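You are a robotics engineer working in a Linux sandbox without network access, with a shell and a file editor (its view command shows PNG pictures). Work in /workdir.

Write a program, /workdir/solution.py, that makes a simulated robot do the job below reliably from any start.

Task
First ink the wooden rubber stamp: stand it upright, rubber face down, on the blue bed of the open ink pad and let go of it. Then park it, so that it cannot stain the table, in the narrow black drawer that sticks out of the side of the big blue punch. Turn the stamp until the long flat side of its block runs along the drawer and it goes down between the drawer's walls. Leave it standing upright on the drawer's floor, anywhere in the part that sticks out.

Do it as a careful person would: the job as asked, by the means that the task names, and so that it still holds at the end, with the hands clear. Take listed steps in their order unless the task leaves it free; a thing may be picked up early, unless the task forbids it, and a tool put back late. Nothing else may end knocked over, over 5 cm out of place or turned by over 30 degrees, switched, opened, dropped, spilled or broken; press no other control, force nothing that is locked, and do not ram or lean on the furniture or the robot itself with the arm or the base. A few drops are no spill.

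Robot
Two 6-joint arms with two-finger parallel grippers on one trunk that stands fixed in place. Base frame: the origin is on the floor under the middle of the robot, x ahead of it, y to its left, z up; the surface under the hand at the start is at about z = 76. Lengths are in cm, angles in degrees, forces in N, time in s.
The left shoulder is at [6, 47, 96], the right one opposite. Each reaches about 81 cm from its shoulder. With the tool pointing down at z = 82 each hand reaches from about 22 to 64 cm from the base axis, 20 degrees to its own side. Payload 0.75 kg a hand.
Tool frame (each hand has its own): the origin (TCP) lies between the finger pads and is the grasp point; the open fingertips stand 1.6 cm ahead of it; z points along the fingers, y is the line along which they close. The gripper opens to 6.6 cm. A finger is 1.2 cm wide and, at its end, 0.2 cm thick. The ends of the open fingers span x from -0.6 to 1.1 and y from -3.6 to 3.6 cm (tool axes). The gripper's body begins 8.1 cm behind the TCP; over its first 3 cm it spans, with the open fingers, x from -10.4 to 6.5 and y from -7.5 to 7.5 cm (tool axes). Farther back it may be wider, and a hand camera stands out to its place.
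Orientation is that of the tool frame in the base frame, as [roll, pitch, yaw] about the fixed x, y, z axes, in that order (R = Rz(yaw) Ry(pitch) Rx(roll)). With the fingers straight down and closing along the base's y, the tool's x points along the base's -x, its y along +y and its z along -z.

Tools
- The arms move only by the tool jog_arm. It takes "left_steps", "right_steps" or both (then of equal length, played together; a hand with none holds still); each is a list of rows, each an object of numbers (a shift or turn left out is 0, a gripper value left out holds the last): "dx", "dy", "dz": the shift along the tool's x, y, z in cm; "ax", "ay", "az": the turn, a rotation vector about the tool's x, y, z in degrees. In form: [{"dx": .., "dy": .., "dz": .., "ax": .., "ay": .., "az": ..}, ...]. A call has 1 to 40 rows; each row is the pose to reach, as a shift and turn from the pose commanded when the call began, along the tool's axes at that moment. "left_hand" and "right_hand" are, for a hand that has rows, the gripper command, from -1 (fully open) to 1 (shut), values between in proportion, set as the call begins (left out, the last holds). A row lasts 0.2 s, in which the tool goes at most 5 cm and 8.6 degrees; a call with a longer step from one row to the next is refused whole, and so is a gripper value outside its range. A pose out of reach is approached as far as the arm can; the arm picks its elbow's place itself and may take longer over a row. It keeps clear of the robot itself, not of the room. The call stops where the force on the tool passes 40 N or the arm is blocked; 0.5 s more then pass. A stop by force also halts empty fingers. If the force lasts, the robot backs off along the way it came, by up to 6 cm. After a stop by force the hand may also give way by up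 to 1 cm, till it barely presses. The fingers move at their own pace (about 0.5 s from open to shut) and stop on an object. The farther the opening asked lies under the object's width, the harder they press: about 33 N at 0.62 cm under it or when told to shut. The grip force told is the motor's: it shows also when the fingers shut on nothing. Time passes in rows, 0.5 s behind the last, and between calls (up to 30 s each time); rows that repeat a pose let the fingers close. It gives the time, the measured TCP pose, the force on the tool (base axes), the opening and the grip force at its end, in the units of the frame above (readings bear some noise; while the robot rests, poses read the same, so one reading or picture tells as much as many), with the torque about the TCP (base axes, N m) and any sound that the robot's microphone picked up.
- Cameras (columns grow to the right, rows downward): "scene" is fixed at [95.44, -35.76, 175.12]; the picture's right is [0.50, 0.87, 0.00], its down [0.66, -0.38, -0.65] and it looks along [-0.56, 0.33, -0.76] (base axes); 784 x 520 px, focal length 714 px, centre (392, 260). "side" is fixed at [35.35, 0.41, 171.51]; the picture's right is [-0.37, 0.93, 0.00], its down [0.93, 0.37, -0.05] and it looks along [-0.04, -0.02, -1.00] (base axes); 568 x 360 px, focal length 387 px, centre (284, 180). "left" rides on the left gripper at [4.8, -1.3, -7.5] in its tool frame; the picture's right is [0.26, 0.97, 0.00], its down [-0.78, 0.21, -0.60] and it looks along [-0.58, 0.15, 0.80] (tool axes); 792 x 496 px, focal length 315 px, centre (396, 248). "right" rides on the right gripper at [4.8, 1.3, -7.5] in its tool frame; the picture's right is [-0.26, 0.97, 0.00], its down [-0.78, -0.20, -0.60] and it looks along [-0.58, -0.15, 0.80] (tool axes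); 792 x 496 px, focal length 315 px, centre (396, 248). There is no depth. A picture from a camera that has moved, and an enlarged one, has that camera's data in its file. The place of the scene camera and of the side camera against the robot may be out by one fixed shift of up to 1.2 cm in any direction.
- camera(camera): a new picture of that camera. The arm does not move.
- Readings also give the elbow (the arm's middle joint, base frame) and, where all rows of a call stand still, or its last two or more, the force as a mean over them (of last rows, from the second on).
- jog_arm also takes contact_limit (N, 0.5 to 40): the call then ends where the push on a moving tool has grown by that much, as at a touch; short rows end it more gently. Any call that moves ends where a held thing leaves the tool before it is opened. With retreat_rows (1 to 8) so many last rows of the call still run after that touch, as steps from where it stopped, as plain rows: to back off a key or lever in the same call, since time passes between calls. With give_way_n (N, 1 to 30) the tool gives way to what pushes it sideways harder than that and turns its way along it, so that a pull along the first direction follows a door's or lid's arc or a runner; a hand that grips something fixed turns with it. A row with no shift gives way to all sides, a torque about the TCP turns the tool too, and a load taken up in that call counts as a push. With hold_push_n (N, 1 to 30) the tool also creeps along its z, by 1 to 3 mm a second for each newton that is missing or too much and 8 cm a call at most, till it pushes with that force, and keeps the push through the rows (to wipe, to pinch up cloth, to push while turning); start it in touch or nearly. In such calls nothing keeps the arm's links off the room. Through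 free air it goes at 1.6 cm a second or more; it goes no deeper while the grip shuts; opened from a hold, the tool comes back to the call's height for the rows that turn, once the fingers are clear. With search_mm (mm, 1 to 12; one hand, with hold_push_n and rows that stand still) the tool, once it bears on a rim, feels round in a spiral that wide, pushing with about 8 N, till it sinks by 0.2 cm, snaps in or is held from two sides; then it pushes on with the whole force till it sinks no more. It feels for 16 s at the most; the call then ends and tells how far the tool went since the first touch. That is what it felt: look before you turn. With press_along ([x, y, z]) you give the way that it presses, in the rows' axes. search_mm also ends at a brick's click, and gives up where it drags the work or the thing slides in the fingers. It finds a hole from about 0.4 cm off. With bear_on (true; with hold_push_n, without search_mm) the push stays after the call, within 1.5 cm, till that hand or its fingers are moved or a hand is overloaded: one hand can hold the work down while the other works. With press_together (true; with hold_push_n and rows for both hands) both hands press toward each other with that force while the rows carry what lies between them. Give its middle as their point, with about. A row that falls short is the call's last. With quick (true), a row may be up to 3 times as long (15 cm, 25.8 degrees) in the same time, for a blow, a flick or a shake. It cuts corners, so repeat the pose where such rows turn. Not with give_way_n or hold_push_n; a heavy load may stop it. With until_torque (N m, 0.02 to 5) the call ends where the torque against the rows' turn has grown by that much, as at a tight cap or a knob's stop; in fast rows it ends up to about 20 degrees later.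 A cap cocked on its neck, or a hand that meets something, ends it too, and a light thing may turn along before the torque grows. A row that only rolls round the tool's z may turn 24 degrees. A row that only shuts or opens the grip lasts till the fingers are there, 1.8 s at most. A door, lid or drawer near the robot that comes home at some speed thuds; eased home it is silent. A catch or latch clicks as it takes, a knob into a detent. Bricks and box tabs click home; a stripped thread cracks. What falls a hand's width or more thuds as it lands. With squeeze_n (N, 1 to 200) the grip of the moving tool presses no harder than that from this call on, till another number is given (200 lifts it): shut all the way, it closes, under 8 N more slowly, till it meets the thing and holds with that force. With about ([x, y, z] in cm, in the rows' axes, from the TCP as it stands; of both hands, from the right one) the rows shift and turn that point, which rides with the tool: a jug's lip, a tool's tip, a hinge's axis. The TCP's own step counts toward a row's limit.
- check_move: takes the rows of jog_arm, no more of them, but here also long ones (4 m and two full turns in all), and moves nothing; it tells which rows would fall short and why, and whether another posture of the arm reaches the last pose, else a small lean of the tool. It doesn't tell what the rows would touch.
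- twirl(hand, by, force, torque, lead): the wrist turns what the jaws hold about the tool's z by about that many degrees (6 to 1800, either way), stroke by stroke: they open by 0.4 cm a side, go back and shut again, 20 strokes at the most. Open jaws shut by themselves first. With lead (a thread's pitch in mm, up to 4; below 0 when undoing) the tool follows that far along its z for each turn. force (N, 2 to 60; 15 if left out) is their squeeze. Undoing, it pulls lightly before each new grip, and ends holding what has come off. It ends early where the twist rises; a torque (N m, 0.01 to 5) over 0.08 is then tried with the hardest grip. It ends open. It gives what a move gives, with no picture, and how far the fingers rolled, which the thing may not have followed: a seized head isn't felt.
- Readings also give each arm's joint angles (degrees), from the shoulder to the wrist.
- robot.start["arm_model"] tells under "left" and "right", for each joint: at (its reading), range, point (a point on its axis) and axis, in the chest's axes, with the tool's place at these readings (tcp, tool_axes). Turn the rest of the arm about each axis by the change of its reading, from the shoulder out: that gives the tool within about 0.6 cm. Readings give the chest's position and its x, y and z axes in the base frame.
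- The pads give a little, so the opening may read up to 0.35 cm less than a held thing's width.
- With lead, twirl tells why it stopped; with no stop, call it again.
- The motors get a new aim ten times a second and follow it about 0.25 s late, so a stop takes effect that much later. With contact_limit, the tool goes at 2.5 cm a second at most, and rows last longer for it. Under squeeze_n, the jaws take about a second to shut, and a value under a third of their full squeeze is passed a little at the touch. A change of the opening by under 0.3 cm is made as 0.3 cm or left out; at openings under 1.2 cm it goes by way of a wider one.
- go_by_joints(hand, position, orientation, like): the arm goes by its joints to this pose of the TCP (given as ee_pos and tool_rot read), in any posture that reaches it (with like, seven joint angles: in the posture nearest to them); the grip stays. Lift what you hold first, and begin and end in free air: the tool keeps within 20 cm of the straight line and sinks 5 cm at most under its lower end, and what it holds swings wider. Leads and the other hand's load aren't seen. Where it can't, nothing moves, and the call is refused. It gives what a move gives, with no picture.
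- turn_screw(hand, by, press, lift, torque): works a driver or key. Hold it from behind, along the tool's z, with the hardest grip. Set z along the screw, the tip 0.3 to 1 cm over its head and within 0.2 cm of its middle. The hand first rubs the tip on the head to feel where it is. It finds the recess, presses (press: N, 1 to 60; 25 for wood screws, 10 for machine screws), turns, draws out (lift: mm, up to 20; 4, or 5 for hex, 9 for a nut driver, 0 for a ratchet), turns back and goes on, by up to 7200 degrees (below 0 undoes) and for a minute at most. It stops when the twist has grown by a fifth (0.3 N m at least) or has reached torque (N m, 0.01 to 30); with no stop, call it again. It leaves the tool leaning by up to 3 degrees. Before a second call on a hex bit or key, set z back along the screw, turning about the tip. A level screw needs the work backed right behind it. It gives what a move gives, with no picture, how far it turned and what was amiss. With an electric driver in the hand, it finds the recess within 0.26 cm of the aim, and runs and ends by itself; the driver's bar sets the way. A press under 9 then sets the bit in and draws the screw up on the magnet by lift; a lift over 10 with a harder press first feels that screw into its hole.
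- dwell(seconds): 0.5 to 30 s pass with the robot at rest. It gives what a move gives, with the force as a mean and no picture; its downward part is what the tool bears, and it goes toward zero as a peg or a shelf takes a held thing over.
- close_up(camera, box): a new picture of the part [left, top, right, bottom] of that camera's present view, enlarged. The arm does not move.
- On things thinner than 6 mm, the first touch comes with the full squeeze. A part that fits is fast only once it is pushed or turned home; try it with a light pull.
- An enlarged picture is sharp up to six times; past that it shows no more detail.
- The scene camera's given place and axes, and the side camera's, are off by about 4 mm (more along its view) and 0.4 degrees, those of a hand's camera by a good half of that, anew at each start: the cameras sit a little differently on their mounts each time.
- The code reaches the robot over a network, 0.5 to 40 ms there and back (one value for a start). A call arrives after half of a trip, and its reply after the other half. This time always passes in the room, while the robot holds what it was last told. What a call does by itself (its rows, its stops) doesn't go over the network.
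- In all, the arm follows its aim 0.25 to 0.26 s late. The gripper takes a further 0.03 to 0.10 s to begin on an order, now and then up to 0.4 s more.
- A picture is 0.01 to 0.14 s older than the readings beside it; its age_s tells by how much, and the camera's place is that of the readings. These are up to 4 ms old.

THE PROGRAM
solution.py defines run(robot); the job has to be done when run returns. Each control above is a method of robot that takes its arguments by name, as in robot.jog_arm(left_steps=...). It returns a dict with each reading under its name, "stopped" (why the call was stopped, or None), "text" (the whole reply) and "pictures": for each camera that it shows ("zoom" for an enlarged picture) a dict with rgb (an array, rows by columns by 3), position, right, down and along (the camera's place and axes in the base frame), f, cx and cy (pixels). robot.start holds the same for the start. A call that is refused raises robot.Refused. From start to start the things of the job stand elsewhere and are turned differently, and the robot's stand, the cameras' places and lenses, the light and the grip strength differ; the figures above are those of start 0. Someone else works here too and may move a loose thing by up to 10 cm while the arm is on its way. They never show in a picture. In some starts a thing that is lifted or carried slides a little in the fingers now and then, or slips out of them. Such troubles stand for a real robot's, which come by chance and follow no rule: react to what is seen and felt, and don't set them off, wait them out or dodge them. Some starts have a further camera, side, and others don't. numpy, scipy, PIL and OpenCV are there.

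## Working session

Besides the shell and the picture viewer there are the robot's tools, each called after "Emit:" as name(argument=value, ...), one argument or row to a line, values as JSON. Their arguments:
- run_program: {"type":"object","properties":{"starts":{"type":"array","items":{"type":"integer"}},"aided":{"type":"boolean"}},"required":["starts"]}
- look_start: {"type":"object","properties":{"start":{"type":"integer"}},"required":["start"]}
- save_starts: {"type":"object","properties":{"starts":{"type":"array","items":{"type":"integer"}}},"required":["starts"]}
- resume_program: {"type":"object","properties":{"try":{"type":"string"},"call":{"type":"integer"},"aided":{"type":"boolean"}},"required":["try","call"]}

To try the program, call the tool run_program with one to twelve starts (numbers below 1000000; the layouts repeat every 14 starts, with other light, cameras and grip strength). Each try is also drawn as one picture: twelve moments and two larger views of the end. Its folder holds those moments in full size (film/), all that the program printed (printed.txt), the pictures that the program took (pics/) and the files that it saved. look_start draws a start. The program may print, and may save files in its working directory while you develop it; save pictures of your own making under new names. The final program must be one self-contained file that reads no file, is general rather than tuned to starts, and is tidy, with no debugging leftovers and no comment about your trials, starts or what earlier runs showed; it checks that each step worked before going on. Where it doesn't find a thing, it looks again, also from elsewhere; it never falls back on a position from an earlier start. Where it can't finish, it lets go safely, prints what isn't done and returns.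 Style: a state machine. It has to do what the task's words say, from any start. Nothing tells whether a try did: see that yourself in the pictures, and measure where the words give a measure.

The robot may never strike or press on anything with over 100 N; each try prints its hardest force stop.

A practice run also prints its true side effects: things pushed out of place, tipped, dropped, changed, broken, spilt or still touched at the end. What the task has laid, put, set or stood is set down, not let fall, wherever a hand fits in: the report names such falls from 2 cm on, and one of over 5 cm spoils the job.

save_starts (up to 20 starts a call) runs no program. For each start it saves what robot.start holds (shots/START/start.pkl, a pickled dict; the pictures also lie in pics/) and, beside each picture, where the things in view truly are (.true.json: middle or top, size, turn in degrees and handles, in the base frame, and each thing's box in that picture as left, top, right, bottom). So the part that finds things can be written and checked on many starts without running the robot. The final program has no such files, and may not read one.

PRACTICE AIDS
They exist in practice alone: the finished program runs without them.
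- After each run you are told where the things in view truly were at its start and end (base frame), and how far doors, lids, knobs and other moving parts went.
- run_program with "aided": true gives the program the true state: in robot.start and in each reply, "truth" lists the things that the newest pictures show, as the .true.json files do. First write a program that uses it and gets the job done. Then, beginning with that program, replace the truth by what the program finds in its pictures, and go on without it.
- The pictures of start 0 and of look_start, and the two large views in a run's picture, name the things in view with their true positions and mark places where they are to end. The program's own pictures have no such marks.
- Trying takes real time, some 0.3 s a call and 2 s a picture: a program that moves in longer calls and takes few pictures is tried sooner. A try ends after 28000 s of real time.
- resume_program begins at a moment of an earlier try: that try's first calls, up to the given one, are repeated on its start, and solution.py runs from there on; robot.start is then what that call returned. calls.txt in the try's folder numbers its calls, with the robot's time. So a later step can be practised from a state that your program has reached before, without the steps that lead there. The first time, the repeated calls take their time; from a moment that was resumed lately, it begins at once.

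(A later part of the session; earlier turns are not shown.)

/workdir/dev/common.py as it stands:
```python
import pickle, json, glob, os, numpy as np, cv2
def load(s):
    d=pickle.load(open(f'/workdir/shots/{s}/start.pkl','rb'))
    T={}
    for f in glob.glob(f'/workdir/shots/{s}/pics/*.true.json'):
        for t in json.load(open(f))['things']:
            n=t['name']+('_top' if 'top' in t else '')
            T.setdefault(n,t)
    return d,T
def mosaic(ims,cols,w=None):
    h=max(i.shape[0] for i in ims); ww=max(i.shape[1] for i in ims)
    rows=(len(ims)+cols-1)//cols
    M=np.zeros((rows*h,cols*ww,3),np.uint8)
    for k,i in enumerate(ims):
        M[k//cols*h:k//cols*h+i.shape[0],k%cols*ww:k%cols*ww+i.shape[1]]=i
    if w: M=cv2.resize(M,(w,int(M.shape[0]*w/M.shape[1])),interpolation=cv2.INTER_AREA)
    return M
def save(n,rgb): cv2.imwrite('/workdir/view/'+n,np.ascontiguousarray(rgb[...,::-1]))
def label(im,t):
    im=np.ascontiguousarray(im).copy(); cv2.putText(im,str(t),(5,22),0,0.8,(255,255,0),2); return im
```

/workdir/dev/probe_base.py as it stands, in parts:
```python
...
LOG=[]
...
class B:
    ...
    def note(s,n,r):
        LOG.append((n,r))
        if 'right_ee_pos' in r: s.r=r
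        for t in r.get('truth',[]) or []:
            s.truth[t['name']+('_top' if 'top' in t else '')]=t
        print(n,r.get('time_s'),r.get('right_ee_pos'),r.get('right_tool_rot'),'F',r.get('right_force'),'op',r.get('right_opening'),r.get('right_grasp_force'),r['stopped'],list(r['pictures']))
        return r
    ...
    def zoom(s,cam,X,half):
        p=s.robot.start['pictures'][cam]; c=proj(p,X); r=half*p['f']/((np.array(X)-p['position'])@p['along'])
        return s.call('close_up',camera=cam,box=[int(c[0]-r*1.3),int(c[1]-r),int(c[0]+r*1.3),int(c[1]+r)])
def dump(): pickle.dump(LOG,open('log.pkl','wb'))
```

Emit:
run_program(
  starts=[0],
  aided=true,
)

```text
start 0: the program ran to its end; ended at 14 s after 25 calls; force stops 0; side effects: none; picture: runs/002_start0/film.png
truly, at the start (base frame, cm): rubber stamp middle [39.0, -12.0, 79.9], turned -90.0 degrees; ink pad top [28.5, 0.0, 77.4], turned -9.0 degrees; punch drawer top [54.2, 18.4, 77.8], turned -90.0 degrees; chad drawer middle [54.2, 16.9, 78.2], slid to 12.0 (shut 0.0, open 12.0); ink pad middle [29.1, 3.6, 76.8], turned -9.0 degrees; sponge middle [31.0, -27.0, 77.6]; punch lever middle [60.0, 31.0, 101.9], turned to -0.0 degrees (shut 0.0, open 62.0); coil punch middle [50.0, 31.0, 81.6], turned -90.0 degrees; upper rubber roller middle [62.0, -18.0, 85.1], turned to -0.0 degrees (shut 0.0, open 360.0); lower rubber roller middle [62.0, -18.0, 80.7], turned to -0.0 degrees (shut 0.0, open 360.0); coil roller middle [64.0, -18.0, 81.6], turned -90.0 degrees; roller switch middle [69.9, -29.0, 87.9], turned to -13.0 degrees (shut -13.0, open 13.0)
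truly, at the end (base frame, cm): rubber stamp middle [39.0, -12.0, 79.9], turned -90.0 degrees; ink pad top [28.5, 0.0, 77.4], turned -9.0 degrees; punch drawer top [54.2, 18.4, 77.8], turned -90.0 degrees; ink pad middle [29.1, 3.6, 76.8], turned -9.0 degrees; chad drawer middle [54.2, 16.9, 78.2], slid to 12.0 (shut 0.0, open 12.0); upper rubber roller middle [62.0, -18.0, 85.1], turned to -0.0 degrees (shut 0.0, open 360.0); punch lever middle [60.0, 31.0, 101.9], turned to -0.0 degrees (shut 0.0, open 62.0); lower rubber roller middle [62.0, -18.0, 80.7], turned to -0.0 degrees (shut 0.0, open 360.0); sponge middle [31.0, -27.0, 77.6]; coil punch middle [50.0, 31.0, 81.6], turned -90.0 degrees; coil roller middle [64.0, -18.0, 81.6], turned -90.0 degrees; roller switch middle [69.9, -29.0, 87.9], turned to -13.0 degrees (shut -13.0, open 13.0)
truly, parts that move: chad drawer slides from 0 (shut) to 120 (open) mm: 120 at the start, 120 to 120 on the way, 120 at the end; punch lever turns from 0 (shut) to 62 (open) degrees: -0 at the start, -0 to -0 on the way, -0 at the end; upper rubber roller turns from 0 (shut) to 360 (open) degrees: -0 at the start, -0 to -0 on the way, -0 at the end; lower rubber roller turns from 0 (shut) to 360 (open) degrees: -0 at the start, -0 to -0 on the way, -0 at the end; roller switch turns from -13 (shut) to 13 (open) degrees: -13 at the start, -13 to -13 on the way, -13 at the end
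 0.0 degrees; no clear posture reaches the last pose from here)', 'right hand would fall short': 'row 1 (row 1: the arm is stretched; short by 36.0 cm and 0.0 degrees; no clear posture reaches the last pose from here)', 'truth': [{'name': 'rubber stamp', 'centre': [39.0, -12.0, 79.9], 'size': [6.2, 3.2, 7.8], 'yaw': -90.0, 'tilt': 0, 'foot_top_z': [76.0, 83.8], 'handles': [[39.0, -12.0, 82.1]]}, {'name': 'ink pad', 'top': [28.5, 0.0, 77.4], 'size': [9.6, 5.8], 'yaw': -9.0}, {'name': 'punch drawer', 'top': [54.2, 18.4, 77.8], 'size': [33.4, 6.2], 'yaw': -90.0}, {'name': 'ink pad', 'centre': [29.1, 3.6, 76.8], 'size': [11.0, 14.4, 1.6], 'yaw': -9.0, 'tilt': 0, 'foot_top_z': [76.0, 77.6]}, {'name': 'chad drawer', 'centre': [54.2, 16.9, 78.2], 'handles': [[54.2, -1.0, 78.8]], 'moves': 'slides', 'axis': [0.0, -1.0, 0.0], 'now': 12.0, 'shut_open': [0.0, 12.0]}, {'name': 'upper rubber roller', 'centre': [62.0, -18.0, 85.1], 'moves': 'turns', 'axis': [0.0, 1.0, 0.0], 'pivot': [62.0, -18.0, 85.1], 'now': -0.0, 'shut_open': [0.0, 360.0]}, {'name': 'punch lever', 'centre': [60.0, 31.0, 101.9], 'handles': [[60.0, 31.0, 108.0]], 'moves': 'turns', 'axis': [0.0, -1.0, 0.0], 'pivot': [60.0, 31.0, 84.5], 'now': -0.0, 'shut_open': [0.0, 62.0]}, {'name': 'sponge', 'centre': [31.0, -27.0, 77.6], 'corners': [[34.0, -31.5, 76.3], [34.0, -22.5, 76.3], [28.0, -22.5, 76.3], [28.0, -31.5, 78.9]], 'top_z': 79.2}, {'name': 'lower rubber roller', 'centre': [62.0, -18.0, 80.7], 'moves': 'turns', 'axis': [0.0, 1.0, 0.0], 'pivot': [62.0, -18.0, 80.7], 'now': -0.0, 'shut_open': [0.0, 360.0]}, {'name': 'coil punch', 'centre': [50.0, 31.0, 81.6], 'size': [36.0, 32.0, 11.2], 'yaw': -90.0, 'tilt': 0, 'foot_top_z': [76.0, 87.2]}, {'name': 'coil roller', 'centre': [64.0, -18.0, 81.6], 'size': [32.0, 22.0, 11.2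], 'yaw': -90.0, 'tilt': 0, 'foot_top_z': [76.0, 87.2]}, {'name': 'roller switch', 'centre': [69.9, -29.0, 87.9], 'moves': 'turns', 'axis': [0.0, 1.0, 0.0], 'pivot': [70.0, -29.0, 87.7], 'now': -13.0, 'shut_open': [-13.0, 13.0]}], 'pictures': {}}
  aim [50  2 92]
jog_arm 13.4 [37.97, 2.52, 90.91] [179.5, 0.5, 179.8] F [-7.7, -12.2, -0.4] op 6.61 0.0 None []
camera None None None F None op None None None ['right']
  aim [53  3 92]
jog_arm 14.1 [38.13, 2.45, 90.86] [179.5, 0.5, 178.6] F [-5.6, -7.1, 1.6] op 6.61 0.1 None []
camera None None None F None op None None None ['right']
camera None None None F None op None None None ['scene']
camera None None None F None op None None None ['side']
```

```bash
cd /workdir/runs/002_start0; ls . pics film; cut -c1-600 printed.txt; cat calls.txt | cut -c1-200
```

```text
.:
calls.txt
film
film.png
log.pkl
pics
printed.txt
solution.py

film:
00_0s.png
01_0s.png
02_6s.png
03_6s.png
04_6s.png
05_11s.png
06_11s.png
07_14s.png
08_14s.png
09_14s.png
10_14s.png
11_14s.png

pics:
000_left.json
000_left.png
000_right.json
000_right.png
000_scene.json
000_scene.png
000_side.json
000_side.png
001_zoom.json
001_zoom.png
002_zoom.json
002_zoom.png
003_zoom.json
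003_zoom.png
004_zoom.json
004_zoom.png
007_right.json
007_right.png
011_right.json
011_right.png
014_right.json
014_right.png
018_right.json
018_right.png
020_right.json
020_right.png
023_right.json
023_right.png
025_right.json
025_right.png
026_scene.json
026_scene.png
027_side.json
027_side.png
start 0.0 [32.78, -13.36, 100.66] [-179.4, -0.3, 180.0] F [-0.4, -0.1, -0.4] op 6.61 0.1 None ['scene', 'right', 'left', 'side']
close_up None None None F None op None None None ['zoom']
6.84 times; it has an f, cx and cy of its own
{'position': array([ 95.44, -35.76, 175.12]), 'right': array([0.4999, 0.8661, 0.    ]), 'down': array([ 0.6565, -0.3789, -0.6523]), 'along': array([-0.565 ,  0.3261, -0.7579]), 'f': 4887.6, 'cx': 727.3, 'cy': -437.9, 'age_s': 0.079} (520, 784, 3)
close_up None None None F None op None None None ['zoom']
close_up None None None F None op None None None ['zoom']
close_up None None None F None op None None None ['zoom']
  aim [ 28  36 104]
jog_arm 2.9 [32.79, -13.34, 100.68] [-179.4, -0.4, 180.0] F [-3.6, -3.7, -3.1] op 6.61 0.0 None []
time_s: 2.9
left_ee_pos: [28.18, 35.73, 103.83]
left_tool_rot: [-179.7, 0.2, -179.8]
left_force: [10.8, -6.3, 3.6]
left_ft_torque: [-0.16, -0.31, 0.05]
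left_opening: 6.61
left_grasp_force: 0.0
left_joint angles: [26.8, -20.9, 0.0, 115.4, 0.2, 85.2, 26.9]
left_elbow: [1.4, 49.3, 126.1]
right_ee_pos: [32.79, -13.34, 100.68]
right_tool_rot: [-179.4, -0.4, 180.0]
right_force: [-3.6, -3.7, -3.1]
right_ft_torque: [0.23, -0.28, -0.02]
right_opening: 6.61
right_grasp_force: 0.0
right_joint angles: [51.5, 14.8, 0.0, 80.7, 0.0, 85.3, 51.5]
right_elbow: [14.3, -36.51, 123.48]
left joints allow a turn about the tool's z of: [200.0, -140.0]
chest position: [-0.01, -0.01, 95.99]
chest axes: [[1.0, 0.0, 0.0], [0.0, 1.0, 0.0], [0.0, 0.0, 1.0]]
  aim [ 37. -12.  93.]
jog_arm 4.2 [36.8, -12.28, 93.38] [-179.8, -0.2, -179.9] F [-10.5, -10.6, -0.5] op 6.61 0.1 None []
time_s: 4.2
left_ee_pos: [28.11, 35.8, 103.81]
left_tool_rot: [-179.7, 0.2, -179.7]
left_force: [10.3, -6.6, 3.5]
left_ft_torque: [-0.12, -0.34, 0.02]
left_opening: 6.61
left_grasp_force: 0.1
left_joint angles: [26.7, -21.0, 0.0, 115.5, 0.2, 85.3, 26.9]
left_elbow: [1.3, 49.29, 126.09]
right_ee_pos: [36.8, -12.28, 93.38]
right_tool_rot: [-179.8, -0.2, -179.9]
right_force: [-10.5, -10.6, -0.5]
right_ft_torque: [-0.35, 0.2, -0.04]
right_opening: 6.61
right_grasp_force: 0.1
right_joint angles: [48.4, 23.8, 0.0, 81.1, 0.1, 75.5, 48.2]
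right_elbow: [17.7, -33.88, 121.02]
right joints allow a turn about the tool's z of: [120.0, -220.0]
chest position: [-0.01, -0.01, 95.99]
chest axes: [[1.0, 0.0, 0.0], [0.0, 1.0, 0.0], [0.0, 0.0, 1.0]]
camera None None None F None op None None None ['right']
taken
  aim [ 37. -12.  93.]
jog_arm 4.9 [37.08, -12.05, 92.85] [-179.9, 0.0, -179.9] F [-12.7, -14.9, -2.3] op 6.61 0.0 None []
  aim [ 39. -12.  88.]
jog_arm 6.0 [39.2, -11.71, 88.44] [179.3, 0.5, 179.7] F [0.3, 1.5, 5.4] op 6.61 0.1 None []
camera None None None F None op None None None ['right']
  aim [ 30. -12.  88.]
jog_arm 7.3 [30.12, -11.94, 86.74] [-178.7, -0.8, -179.9] F [10.7, 14.7, -2.1] op 6.61 0.0 None []
  aim [ 30. -12.  82.]
jog_arm 8.3 [30.18, -11.61, 83.52] [178.5, 1.0, -179.9] F [3.3, 4.2, 6.2] op 6.61 0.0 None []
camera None None None F None op None None None ['right']
  aim [ 30. -12.  90.]
jog_arm 9.4 [29.52, -12.65, 87.91] [-178.3, -1.2, -179.9] F [-1.1, -2.7, -8.7] op 6.61 0.0 None []
  aim [28.5  0.  88. ]
jog_arm 11.1 [28.87, 0.17, 89.7] [178.9, 0.8, 179.8] F [-10.1, -21.7, -3.5] op 6.61 0.0 None []
camera None None None F None op None None None ['right']
  aim [45  4 92]
jog_arm 12.7 [37.88, 2.54, 90.91] [179.5, 0.6, 179.9] F [-11.2, -16.0, -1.6] op 6.61 0.1 None []
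camera None None None F None op None None None ['right']
{'stopped': None, 'text': 'right hand would fall short: row 1 (row 1: the arm is stretched; short by 36.0 cm and 0.0 degrees; no clear posture reaches the last pose from here)', 'right hand would fall short': 'row 1 (row 1: the arm is stretched; short by 36.0 cm and 0.0 degrees; no clear posture reaches the last pose from here)', 'truth': [{'name': 'rubber stamp', 'centre': [39.0, -12.0, 79.9], 'size': [6.2, 3.2, 7.8], 'yaw': -90.0, 'tilt': 0, 'foot_top_z': [76.0, 83.8], 'handles': [[39.0, -12.0, 82.1]]}, {'name': 'ink pad', 'top': [28.5, 0.0, 77.4], 'size': [9.6, 5.8], 'yaw': -9.0}, {'name': 
  aim [50  2 92]
jog_arm 13.4 [37.97, 2.52, 90.91] [179.5, 0.5, 179.8] F [-7.7, -12.2, -0.4] op 6.61 0.0 None []
camera None None None F None op None None None ['right']
  aim [53  3 92]
jog_arm 14.1 [38.13, 2.45, 90.86] [179.5, 0.5, 178.6] F [-5.6, -7.1, 1.6] op 6.61 0.1 None []
camera None None None F None op None None None ['right']
camera None None None F None op None None None ['scene']
camera None None None F None op None None None ['side']
1 0.1 s close_up
2 0.1 s close_up
3 0.1 s close_up
4 0.1 s close_up
5 2.9 s jog_arm
6 4.2 s jog_arm
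7 4.2 s camera
8 4.9 s jog_arm
9 6.0 s jog_arm
10 6.0 s camera
11 7.3 s jog_arm
12 8.3 s jog_arm
13 8.3 s camera
14 9.4 s jog_arm
15 11.1 s jog_arm
16 11.1 s camera
17 12.7 s jog_arm
18 12.7 s camera
19 12.7 s check_move
20 13.4 s jog_arm
21 13.4 s camera
22 14.1 s jog_arm
23 14.1 s camera
24 14.2 s camera
25 14.2 s camera
```

View /workdir/runs/002_start0/film.png

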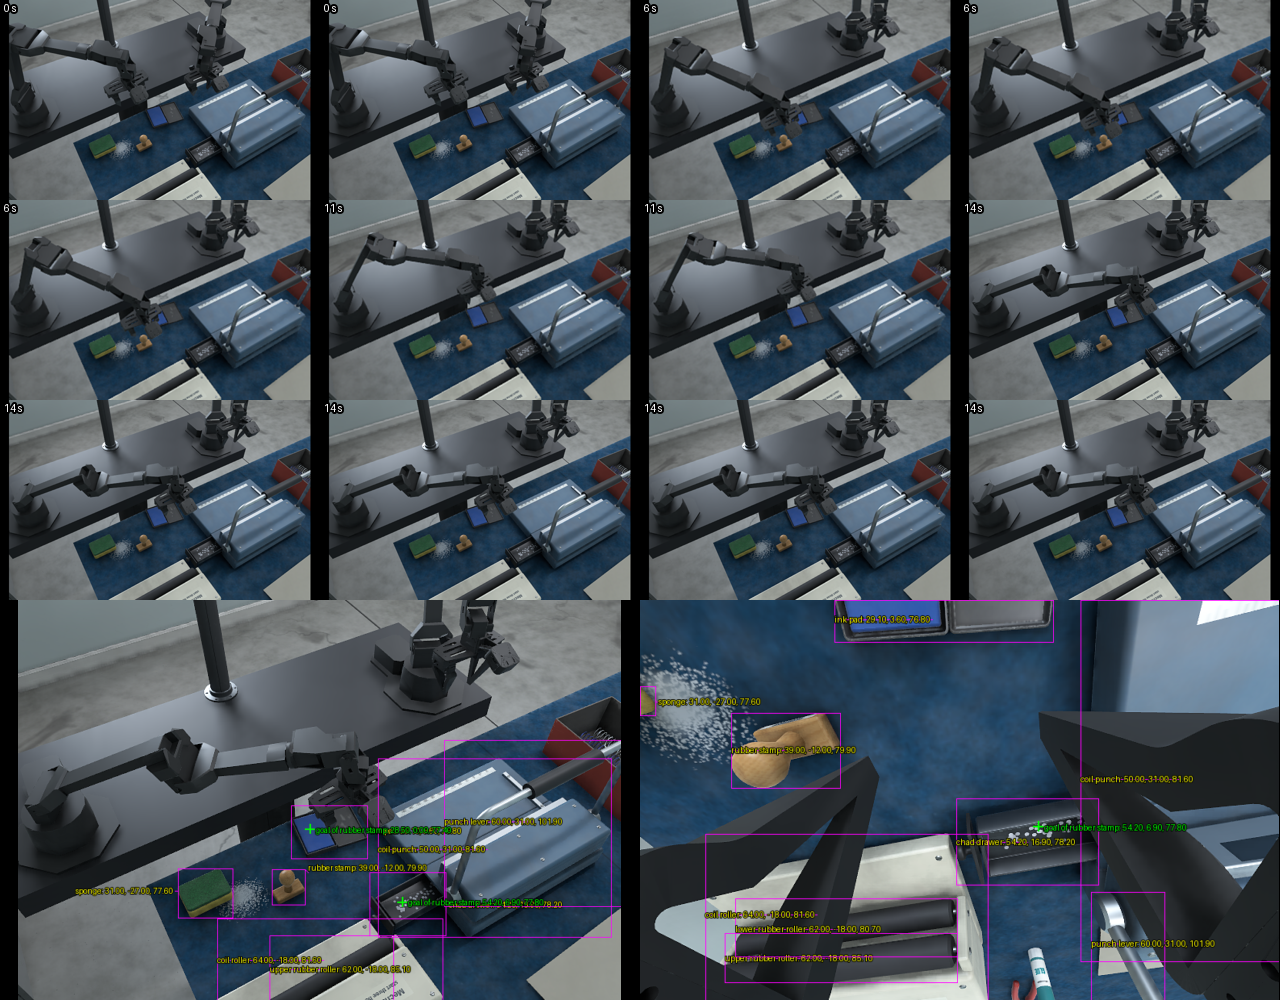

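```bash
cd /workdir/dev; cat >> common.py <<'E'
def rd(p): return cv2.imread(p)[...,::-1]
def runlog(name): return pickle.load(open(glob.glob(f'/workdir/runs/{name}*/log.pkl')[0],'rb'))
E
python3 -c "
from common import *
R='/workdir/runs/002_start0/pics/'
save('a.png',mosaic([rd(R+f'00{i}_zoom.png') for i in (1,2,3,4)],2))
save('b.png',mosaic([rd(R+f'{i:03d}_right.png') for i in (7,11,14,18)],2))
"
```

```text
(no output)
```

View /workdir/view/a.png

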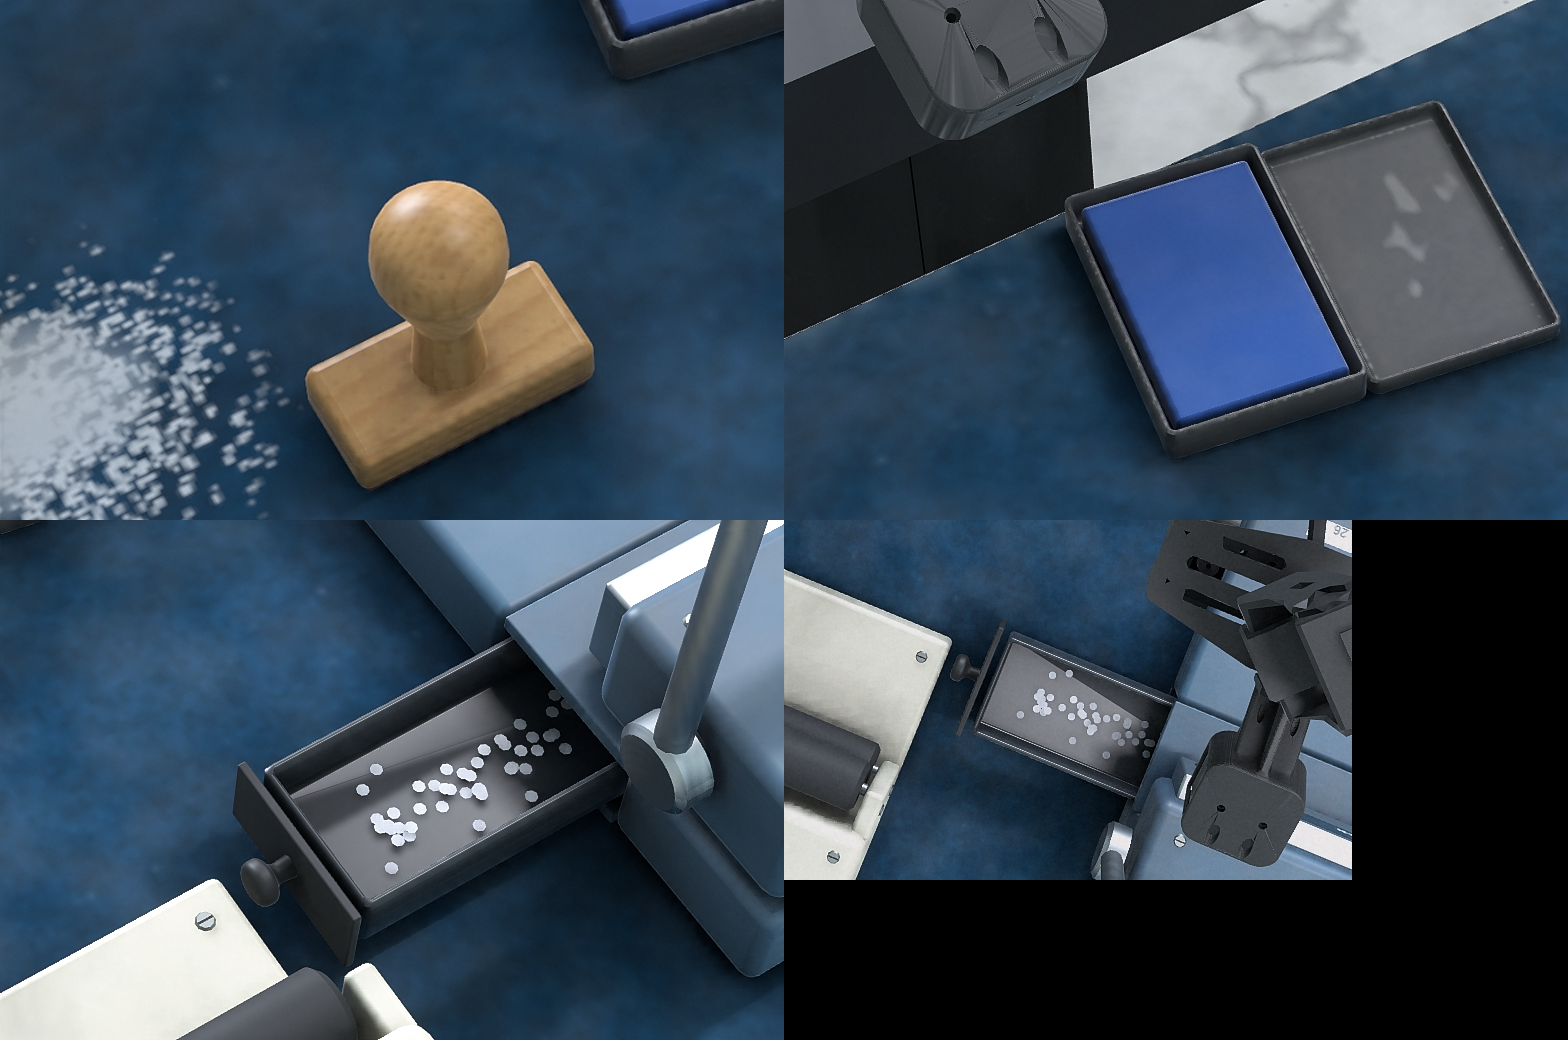

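View /workdir/view/b.png

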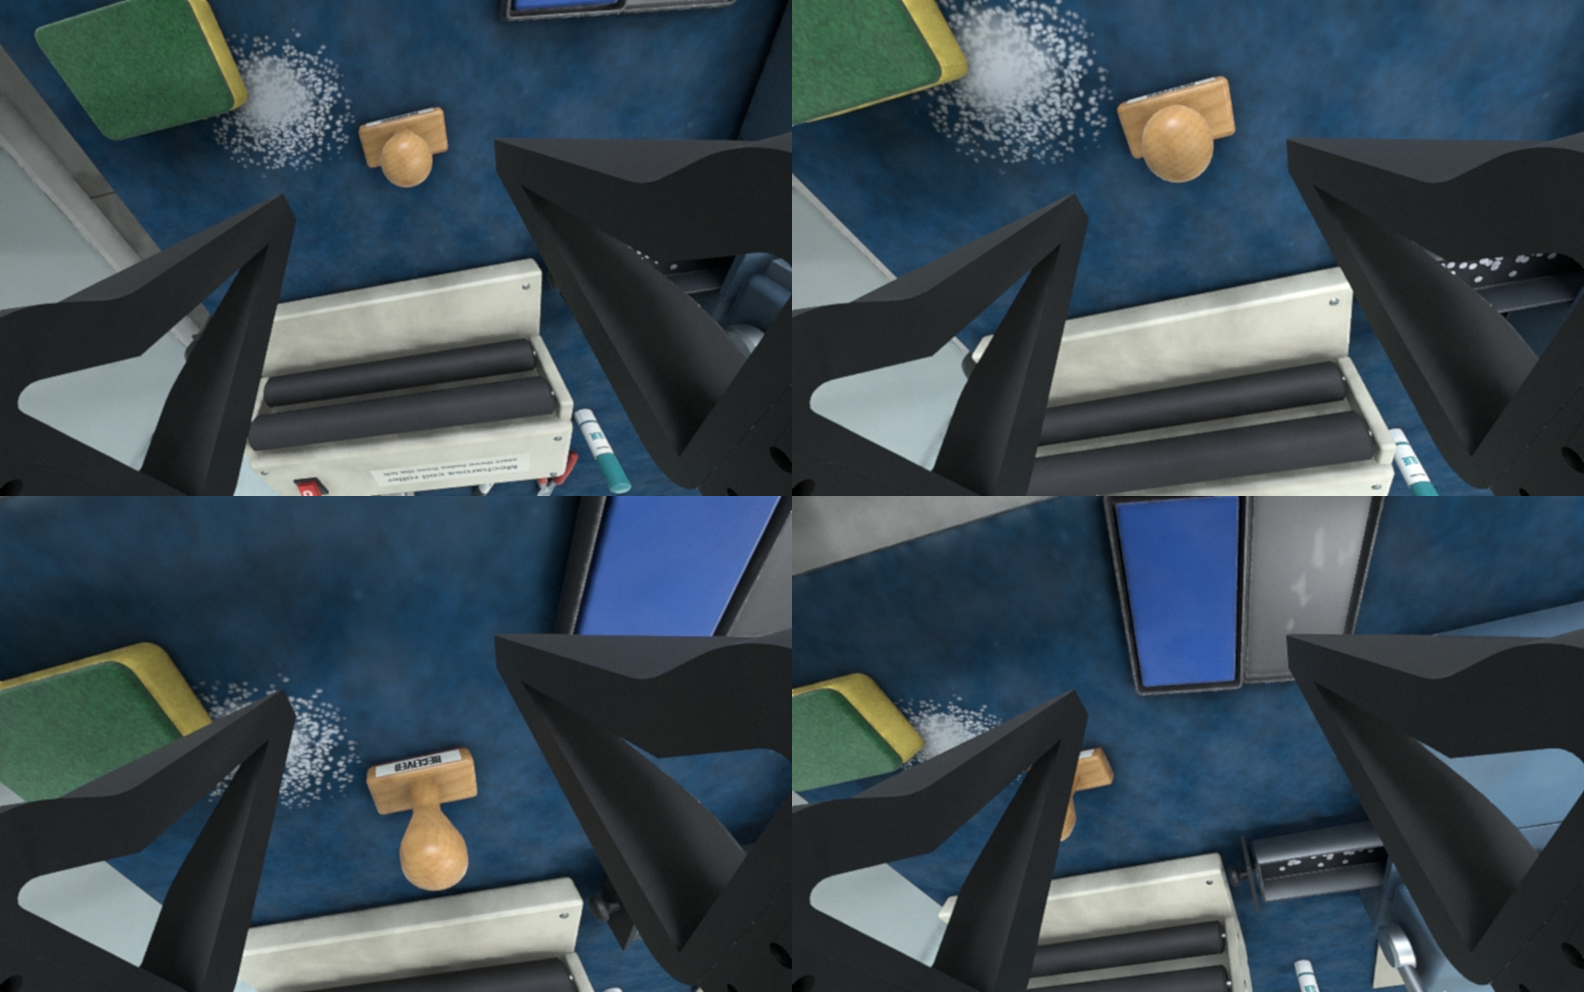

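```bash
cd /workdir; sed -i 's/^        print(n,r.get/        if VERB: print(n,r.get/; s/^LOG=\[\]/LOG=[]; VERB=False/' dev/probe_base.py; cat dev/probe_base.py > solution.py; cat >> solution.py <<'E'
def run(robot):
    b=B(robot); T=b.truth
    try:
        S=np.array(T['rubber stamp']['centre']); P=np.array(T['ink pad_top']['top'])
        d=T['punch drawer_top']; a=np.radians(d['yaw']); D=np.array(d['top'])+12*np.array([np.cos(a),np.sin(a),0])
        for cam in ('scene','side'):
            if cam in robot.start['pictures']:
                for X,h in ((S,7),(P,8),(D,11)):
                    try: b.zoom(cam,X,h)
                    except robot.Refused as e: print('refused',e); LOG.append(('refused',None))
    finally: dump()
E
```

```text
(no output)
```

Emit:
run_program(
  starts=[2,4,6,8,12,3],
  aided=true,
)

```text
start 2: the program ran to its end; ended at 0 s after 6 calls; force stops 0; side effects: none; picture: runs/003_start2/film.png
truly, at the start (base frame, cm): rubber stamp middle [39.0, -17.0, 79.9], turned -90.0 degrees; ink pad top [32.1, -0.7, 77.4], turned -136.0 degrees; punch drawer top [54.2, 13.4, 77.8], turned -90.0 degrees; ink pad middle [34.6, -3.3, 76.8], turned -136.0 degrees; sponge middle [31.0, -32.0, 77.6]; punch lever middle [60.0, 26.0, 101.9], turned to -0.0 degrees (shut 0.0, open 62.0); upper rubber roller middle [62.0, -23.0, 85.1], turned to -0.0 degrees (shut 0.0, open 360.0); chad drawer middle [54.2, 11.9, 78.2], slid to 12.0 (shut 0.0, open 12.0); coil punch middle [50.0, 26.0, 81.6], turned -90.0 degrees; lower rubber roller middle [62.0, -23.0, 80.7], turned to -0.0 degrees (shut 0.0, open 360.0); coil roller middle [64.0, -23.0, 81.6], turned -90.0 degrees
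truly, at the end (base frame, cm): rubber stamp middle [39.0, -17.0, 79.9], turned -90.0 degrees; ink pad top [32.1, -0.7, 77.4], turned -136.0 degrees; punch drawer top [54.2, 13.4, 77.8], turned -90.0 degrees; ink pad middle [34.6, -3.3, 76.8], turned -136.0 degrees; sponge middle [31.0, -32.0, 77.6]; punch lever middle [60.0, 26.0, 101.9], turned to -0.0 degrees (shut 0.0, open 62.0); upper rubber roller middle [62.0, -23.0, 85.1], turned to -0.0 degrees (shut 0.0, open 360.0); chad drawer middle [54.2, 11.9, 78.2], slid to 12.0 (shut 0.0, open 12.0); coil punch middle [50.0, 26.0, 81.6], turned -90.0 degrees; lower rubber roller middle [62.0, -23.0, 80.7], turned to -0.0 degrees (shut 0.0, open 360.0); coil roller middle [64.0, -23.0, 81.6], turned -90.0 degrees
truly, parts that move: punch lever turns from 0 (shut) to 62 (open) degrees: -0 at the start, -0 to -0 on the way, -0 at the end; upper rubber roller turns from 0 (shut) to 360 (open) degrees: -0 at the start, -0 to -0 on the way, -0 at the end; chad drawer slides from 0 (shut) to 120 (open) mm: 120 at the start, 120 to 120 on the way, 120 at the end; lower rubber roller turns from 0 (shut) to 360 (open) degrees: -0 at the start, -0 to -0 on the way, -0 at the end
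refused 558 is not a number from 0 to 520

start 4: the program ran to its end; ended at 0 s after 6 calls; force stops 0; side effects: none; picture: runs/003_start4/film.png
truly, at the start (base frame, cm): rubber stamp middle [39.0, -7.0, 79.9], turned -90.0 degrees; ink pad top [27.4, 7.0, 77.4], turned -164.0 degrees; punch drawer top [54.2, 23.4, 77.8], turned -90.0 degrees; sponge middle [31.0, -22.0, 77.6]; upper rubber roller middle [62.0, -13.0, 85.1], turned to -0.0 degrees (shut 0.0, open 360.0); lower rubber roller middle [62.0, -13.0, 80.7], turned to -0.0 degrees (shut 0.0, open 360.0); chad drawer middle [54.2, 21.9, 78.2], slid to 12.0 (shut 0.0, open 12.0); punch lever middle [60.0, 36.0, 101.9], turned to -0.0 degrees (shut 0.0, open 62.0); ink pad middle [28.4, 3.5, 76.8], turned -164.0 degrees; coil punch middle [50.0, 36.0, 81.6], turned -90.0 degrees; coil roller middle [64.0, -13.0, 81.6], turned -90.0 degrees; roller switch middle [70.0, -24.0, 87.9], turned to -13.0 degrees (shut -13.0, open 13.0)
truly, at the end (base frame, cm): rubber stamp middle [39.0, -7.0, 79.9], turned -90.0 degrees; ink pad top [27.4, 7.0, 77.4], turned -164.0 degrees; punch drawer top [54.2, 23.4, 77.8], turned -90.0 degrees; sponge middle [31.0, -22.0, 77.6]; upper rubber roller middle [62.0, -13.0, 85.1], turned to -0.0 degrees (shut 0.0, open 360.0); lower rubber roller middle [62.0, -13.0, 80.7], turned to -0.0 degrees (shut 0.0, open 360.0); chad drawer middle [54.2, 21.9, 78.2], slid to 12.0 (shut 0.0, open 12.0); punch lever middle [60.0, 36.0, 101.9], turned to -0.0 degrees (shut 0.0, open 62.0); ink pad middle [28.4, 3.5, 76.8], turned -164.0 degrees; coil punch middle [50.0, 36.0, 81.6], turned -90.0 degrees; coil roller middle [64.0, -13.0, 81.6], turned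 -90.0 degrees; roller switch middle [70.0, -24.0, 87.9], turned to -13.0 degrees (shut -13.0, open 13.0)
truly, parts that move: upper rubber roller turns from 0 (shut) to 360 (open) degrees: -0 at the start, -0 to -0 on the way, -0 at the end; lower rubber roller turns from 0 (shut) to 360 (open) degrees: -0 at the start, -0 to -0 on the way, -0 at the end; chad drawer slides from 0 (shut) to 120 (open) mm: 120 at the start, 120 to 120 on the way, 120 at the end; punch lever turns from 0 (shut) to 62 (open) degrees: -0 at the start, -0 to -0 on the way, -0 at the end; roller switch turns from -13 (shut) to 13 (open) degrees: -13 at the start, -13 to -13 on the way, -13 at the end

start 6: the program ran to its end; ended at 0 s after 6 calls; force stops 0; side effects: none; picture: runs/003_start6/film.png
truly, at the start (base frame, cm): rubber stamp middle [22.6, -39.6, 79.9], turned -135.0 degrees; ink pad top [29.3, -22.1, 77.4], turned 147.0 degrees; punch drawer top [54.9, -28.8, 77.8], turned -135.0 degrees; upper rubber roller middle [34.6, -60.1, 85.1], turned to -0.0 degrees (shut 0.0, open 360.0); lower rubber roller middle [34.6, -60.1, 80.7], turned to -0.0 degrees (shut 0.0, open 360.0); coil roller middle [36.1, -61.5, 81.6], turned -135.0 degrees; ink pad middle [27.3, -25.2, 76.8], turned 147.0 degrees; roller switch middle [32.5, -73.5, 87.9], turned to -13.0 degrees (shut -13.0, open 13.0); chad drawer middle [53.8, -29.9, 78.2], slid to 12.0 (shut 0.0, open 12.0)
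truly, at the end (base frame, cm): rubber stamp middle [22.6, -39.6, 79.9], turned -135.0 degrees; ink pad top [29.3, -22.1, 77.4], turned 147.0 degrees; punch drawer top [54.9, -28.8, 77.8], turned -135.0 degrees; upper rubber roller middle [34.6, -60.1, 85.1], turned to -0.0 degrees (shut 0.0, open 360.0); lower rubber roller middle [34.6, -60.1, 80.7], turned to -0.0 degrees (shut 0.0, open 360.0); coil roller middle [36.1, -61.5, 81.6], turned -135.0 degrees; ink pad middle [27.3, -25.2, 76.8], turned 147.0 degrees; roller switch middle [32.5, -73.5, 87.9], turned to -13.0 degrees (shut -13.0, open 13.0); chad drawer middle [53.8, -29.9, 78.2], slid to 12.0 (shut 0.0, open 12.0)
truly, parts that move: upper rubber roller turns from 0 (shut) to 360 (open) degrees: -0 at the start, -0 to -0 on the way, -0 at the end; lower rubber roller turns from 0 (shut) to 360 (open) degrees: -0 at the start, -0 to -0 on the way, -0 at the end; roller switch turns from -13 (shut) to 13 (open) degrees: -13 at the start, -13 to -13 on the way, -13 at the end; chad drawer slides from 0 (shut) to 120 (open) mm: 120 at the start, 120 to 120 on the way, 120 at the end
refused 541 is not a number from 0 to 520

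start 8: the program ran to its end; ended at 0 s after 6 calls; force stops 0; side effects: none; picture: runs/003_start8/film.png
truly, at the start (base frame, cm): rubber stamp middle [39.0, -7.0, 79.9], turned -90.0 degrees; ink pad top [40.0, 10.7, 77.4], turned -150.0 degrees; punch drawer top [54.2, 23.4, 77.8], turned -90.0 degrees; ink pad middle [41.8, 7.6, 76.8], turned -150.0 degrees; chad drawer middle [54.2, 21.9, 78.2], slid to 12.0 (shut 0.0, open 12.0); sponge middle [31.0, -22.0, 77.6]; coil punch middle [50.0, 36.0, 81.6], turned -90.0 degrees; punch lever middle [60.0, 36.0, 101.9], turned to -0.0 degrees (shut 0.0, open 62.0); upper rubber roller middle [62.0, -13.0, 85.1], turned to -0.0 degrees (shut 0.0, open 360.0); lower rubber roller middle [62.0, -13.0, 80.7], turned to -0.0 degrees (shut 0.0, open 360.0); coil roller middle [64.0, -13.0, 81.6], turned -90.0 degrees; roller switch middle [70.0, -24.0, 87.9], turned to -13.0 degrees (shut -13.0, open 13.0)
truly, at the end (base frame, cm): rubber stamp middle [39.0, -7.0, 79.9], turned -90.0 degrees; ink pad top [40.0, 10.7, 77.4], turned -150.0 degrees; punch drawer top [54.2, 23.4, 77.8], turned -90.0 degrees; ink pad middle [41.8, 7.6, 76.8], turned -150.0 degrees; chad drawer middle [54.2, 21.9, 78.2], slid to 12.0 (shut 0.0, open 12.0); sponge middle [31.0, -22.0, 77.6]; coil punch middle [50.0, 36.0, 81.6], turned -90.0 degrees; punch lever middle [60.0, 36.0, 101.9], turned to -0.0 degrees (shut 0.0, open 62.0); upper rubber roller middle [62.0, -13.0, 85.1], turned to -0.0 degrees (shut 0.0, open 360.0); lower rubber roller middle [62.0, -13.0, 80.7], turned to -0.0 degrees (shut 0.0, open 360.0); coil roller middle [64.0, -13.0, 81.6], turned -90.0 degrees; roller switch middle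 [70.0, -24.0, 87.9], turned to -13.0 degrees (shut -13.0, open 13.0)
truly, parts that move: chad drawer slides from 0 (shut) to 120 (open) mm: 120 at the start, 120 to 120 on the way, 120 at the end; punch lever turns from 0 (shut) to 62 (open) degrees: -0 at the start, -0 to -0 on the way, -0 at the end; upper rubber roller turns from 0 (shut) to 360 (open) degrees: -0 at the start, -0 to -0 on the way, -0 at the end; lower rubber roller turns from 0 (shut) to 360 (open) degrees: -0 at the start, -0 to -0 on the way, -0 at the end; roller switch turns from -13 (shut) to 13 (open) degrees: -13 at the start, -13 to -13 on the way, -13 at the end

start 12: the program ran to its end; ended at 0 s after 6 calls; force stops 0; side effects: none; picture: runs/003_start12/film.png
truly, at the start (base frame, cm): rubber stamp middle [39.0, -12.0, 79.9], turned -90.0 degrees; ink pad top [31.6, 4.0, 77.4], turned 176.0 degrees; punch drawer top [54.2, 18.4, 77.8], turned -90.0 degrees; ink pad middle [31.4, 0.4, 76.8], turned 176.0 degrees; sponge middle [31.0, -27.0, 77.6]; chad drawer middle [54.2, 16.9, 78.2], slid to 12.0 (shut 0.0, open 12.0); coil punch middle [50.0, 31.0, 81.6], turned -90.0 degrees; punch lever middle [60.0, 31.0, 101.9], turned to -0.0 degrees (shut 0.0, open 62.0); upper rubber roller middle [62.0, -18.0, 85.1], turned to -0.0 degrees (shut 0.0, open 360.0); lower rubber roller middle [62.0, -18.0, 80.7], turned to -0.0 degrees (shut 0.0, open 360.0); coil roller middle [64.0, -18.0, 81.6], turned -90.0 degrees; roller switch middle [69.9, -29.0, 87.9], turned to -13.0 degrees (shut -13.0, open 13.0)
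truly, at the end (base frame, cm): rubber stamp middle [39.0, -12.0, 79.9], turned -90.0 degrees; ink pad top [31.6, 4.0, 77.4], turned 176.0 degrees; punch drawer top [54.2, 18.4, 77.8], turned -90.0 degrees; ink pad middle [31.4, 0.4, 76.8], turned 176.0 degrees; sponge middle [31.0, -27.0, 77.6]; chad drawer middle [54.2, 16.9, 78.2], slid to 12.0 (shut 0.0, open 12.0); coil punch middle [50.0, 31.0, 81.6], turned -90.0 degrees; punch lever middle [60.0, 31.0, 101.9], turned to -0.0 degrees (shut 0.0, open 62.0); upper rubber roller middle [62.0, -18.0, 85.1], turned to -0.0 degrees (shut 0.0, open 360.0); lower rubber roller middle [62.0, -18.0, 80.7], turned to -0.0 degrees (shut 0.0, open 360.0); coil roller middle [64.0, -18.0, 81.6], turned -90.0 degrees; roller switch middle [69.9, -29.0, 87.9], turned to -13.0 degrees (shut -13.0, open 13.0)
truly, parts that move: chad drawer slides from 0 (shut) to 120 (open) mm: 120 at the start, 120 to 120 on the way, 120 at the end; punch lever turns from 0 (shut) to 62 (open) degrees: -0 at the start, -0 to -0 on the way, -0 at the end; upper rubber roller turns from 0 (shut) to 360 (open) degrees: -0 at the start, -0 to -0 on the way, -0 at the end; lower rubber roller turns from 0 (shut) to 360 (open) degrees: -0 at the start, -0 to -0 on the way, -0 at the end; roller switch turns from -13 (shut) to 13 (open) degrees: -13 at the start, -13 to -13 on the way, -13 at the end

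start 3: the program ran to its end; ended at 0 s after 6 calls; force stops 0; side effects: none; picture: runs/003_start3/film.png
truly, at the start (base frame, cm): rubber stamp middle [39.0, -12.0, 79.9], turned -90.0 degrees; ink pad top [34.0, 2.7, 77.4], turned 89.0 degrees; punch drawer top [54.2, 18.4, 77.8], turned -90.0 degrees; ink pad middle [30.4, 2.8, 76.8], turned 89.0 degrees; sponge middle [31.0, -27.0, 77.6]; punch lever middle [60.0, 31.0, 101.9], turned to -0.0 degrees (shut 0.0, open 62.0); chad drawer middle [54.2, 16.9, 78.2], slid to 12.0 (shut 0.0, open 12.0); upper rubber roller middle [62.0, -18.0, 85.1], turned to -0.0 degrees (shut 0.0, open 360.0); coil punch middle [50.0, 31.0, 81.6], turned -90.0 degrees; lower rubber roller middle [62.0, -18.0, 80.7], turned to -0.0 degrees (shut 0.0, open 360.0)
truly, at the end (base frame, cm): rubber stamp middle [39.0, -12.0, 79.9], turned -90.0 degrees; ink pad top [34.0, 2.7, 77.4], turned 89.0 degrees; punch drawer top [54.2, 18.4, 77.8], turned -90.0 degrees; ink pad middle [30.4, 2.8, 76.8], turned 89.0 degrees; sponge middle [31.0, -27.0, 77.6]; punch lever middle [60.0, 31.0, 101.9], turned to -0.0 degrees (shut 0.0, open 62.0); chad drawer middle [54.2, 16.9, 78.2], slid to 12.0 (shut 0.0, open 12.0); upper rubber roller middle [62.0, -18.0, 85.1], turned to -0.0 degrees (shut 0.0, open 360.0); coil punch middle [50.0, 31.0, 81.6], turned -90.0 degrees; lower rubber roller middle [62.0, -18.0, 80.7], turned to -0.0 degrees (shut 0.0, open 360.0)
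truly, parts that move: punch lever turns from 0 (shut) to 62 (open) degrees: -0 at the start, -0 to -0 on the way, -0 at the end; chad drawer slides from 0 (shut) to 120 (open) mm: 120 at the start, 120 to 120 on the way, 120 at the end; upper rubber roller turns from 0 (shut) to 360 (open) degrees: -0 at the start, -0 to -0 on the way, -0 at the end; lower rubber roller turns from 0 (shut) to 360 (open) degrees: -0 at the start, -0 to -0 on the way, -0 at the end
refused 549 is not a number from 0 to 520
```

```bash
ls /workdir/runs; df -h /workdir
```

```text
002_start0
003_start12
003_start2
003_start3
003_start4
003_start6
003_start8
Filesystem      Size  Used Avail Use% Mounted on
/dev/vda        252G  1.7G   80G   2% /
```

```bash
cd /workdir/dev; python3 -c "
from common import *
def z(run,i): 
    r=runlog(run)[i][1]
    return r['pictures']['zoom']['rgb']
save('a.png',mosaic([z('003_start8',3),z('003_start12',3),z('003_start4',3),z('003_start4',1)],2))
"
```

```text
(no output)
```

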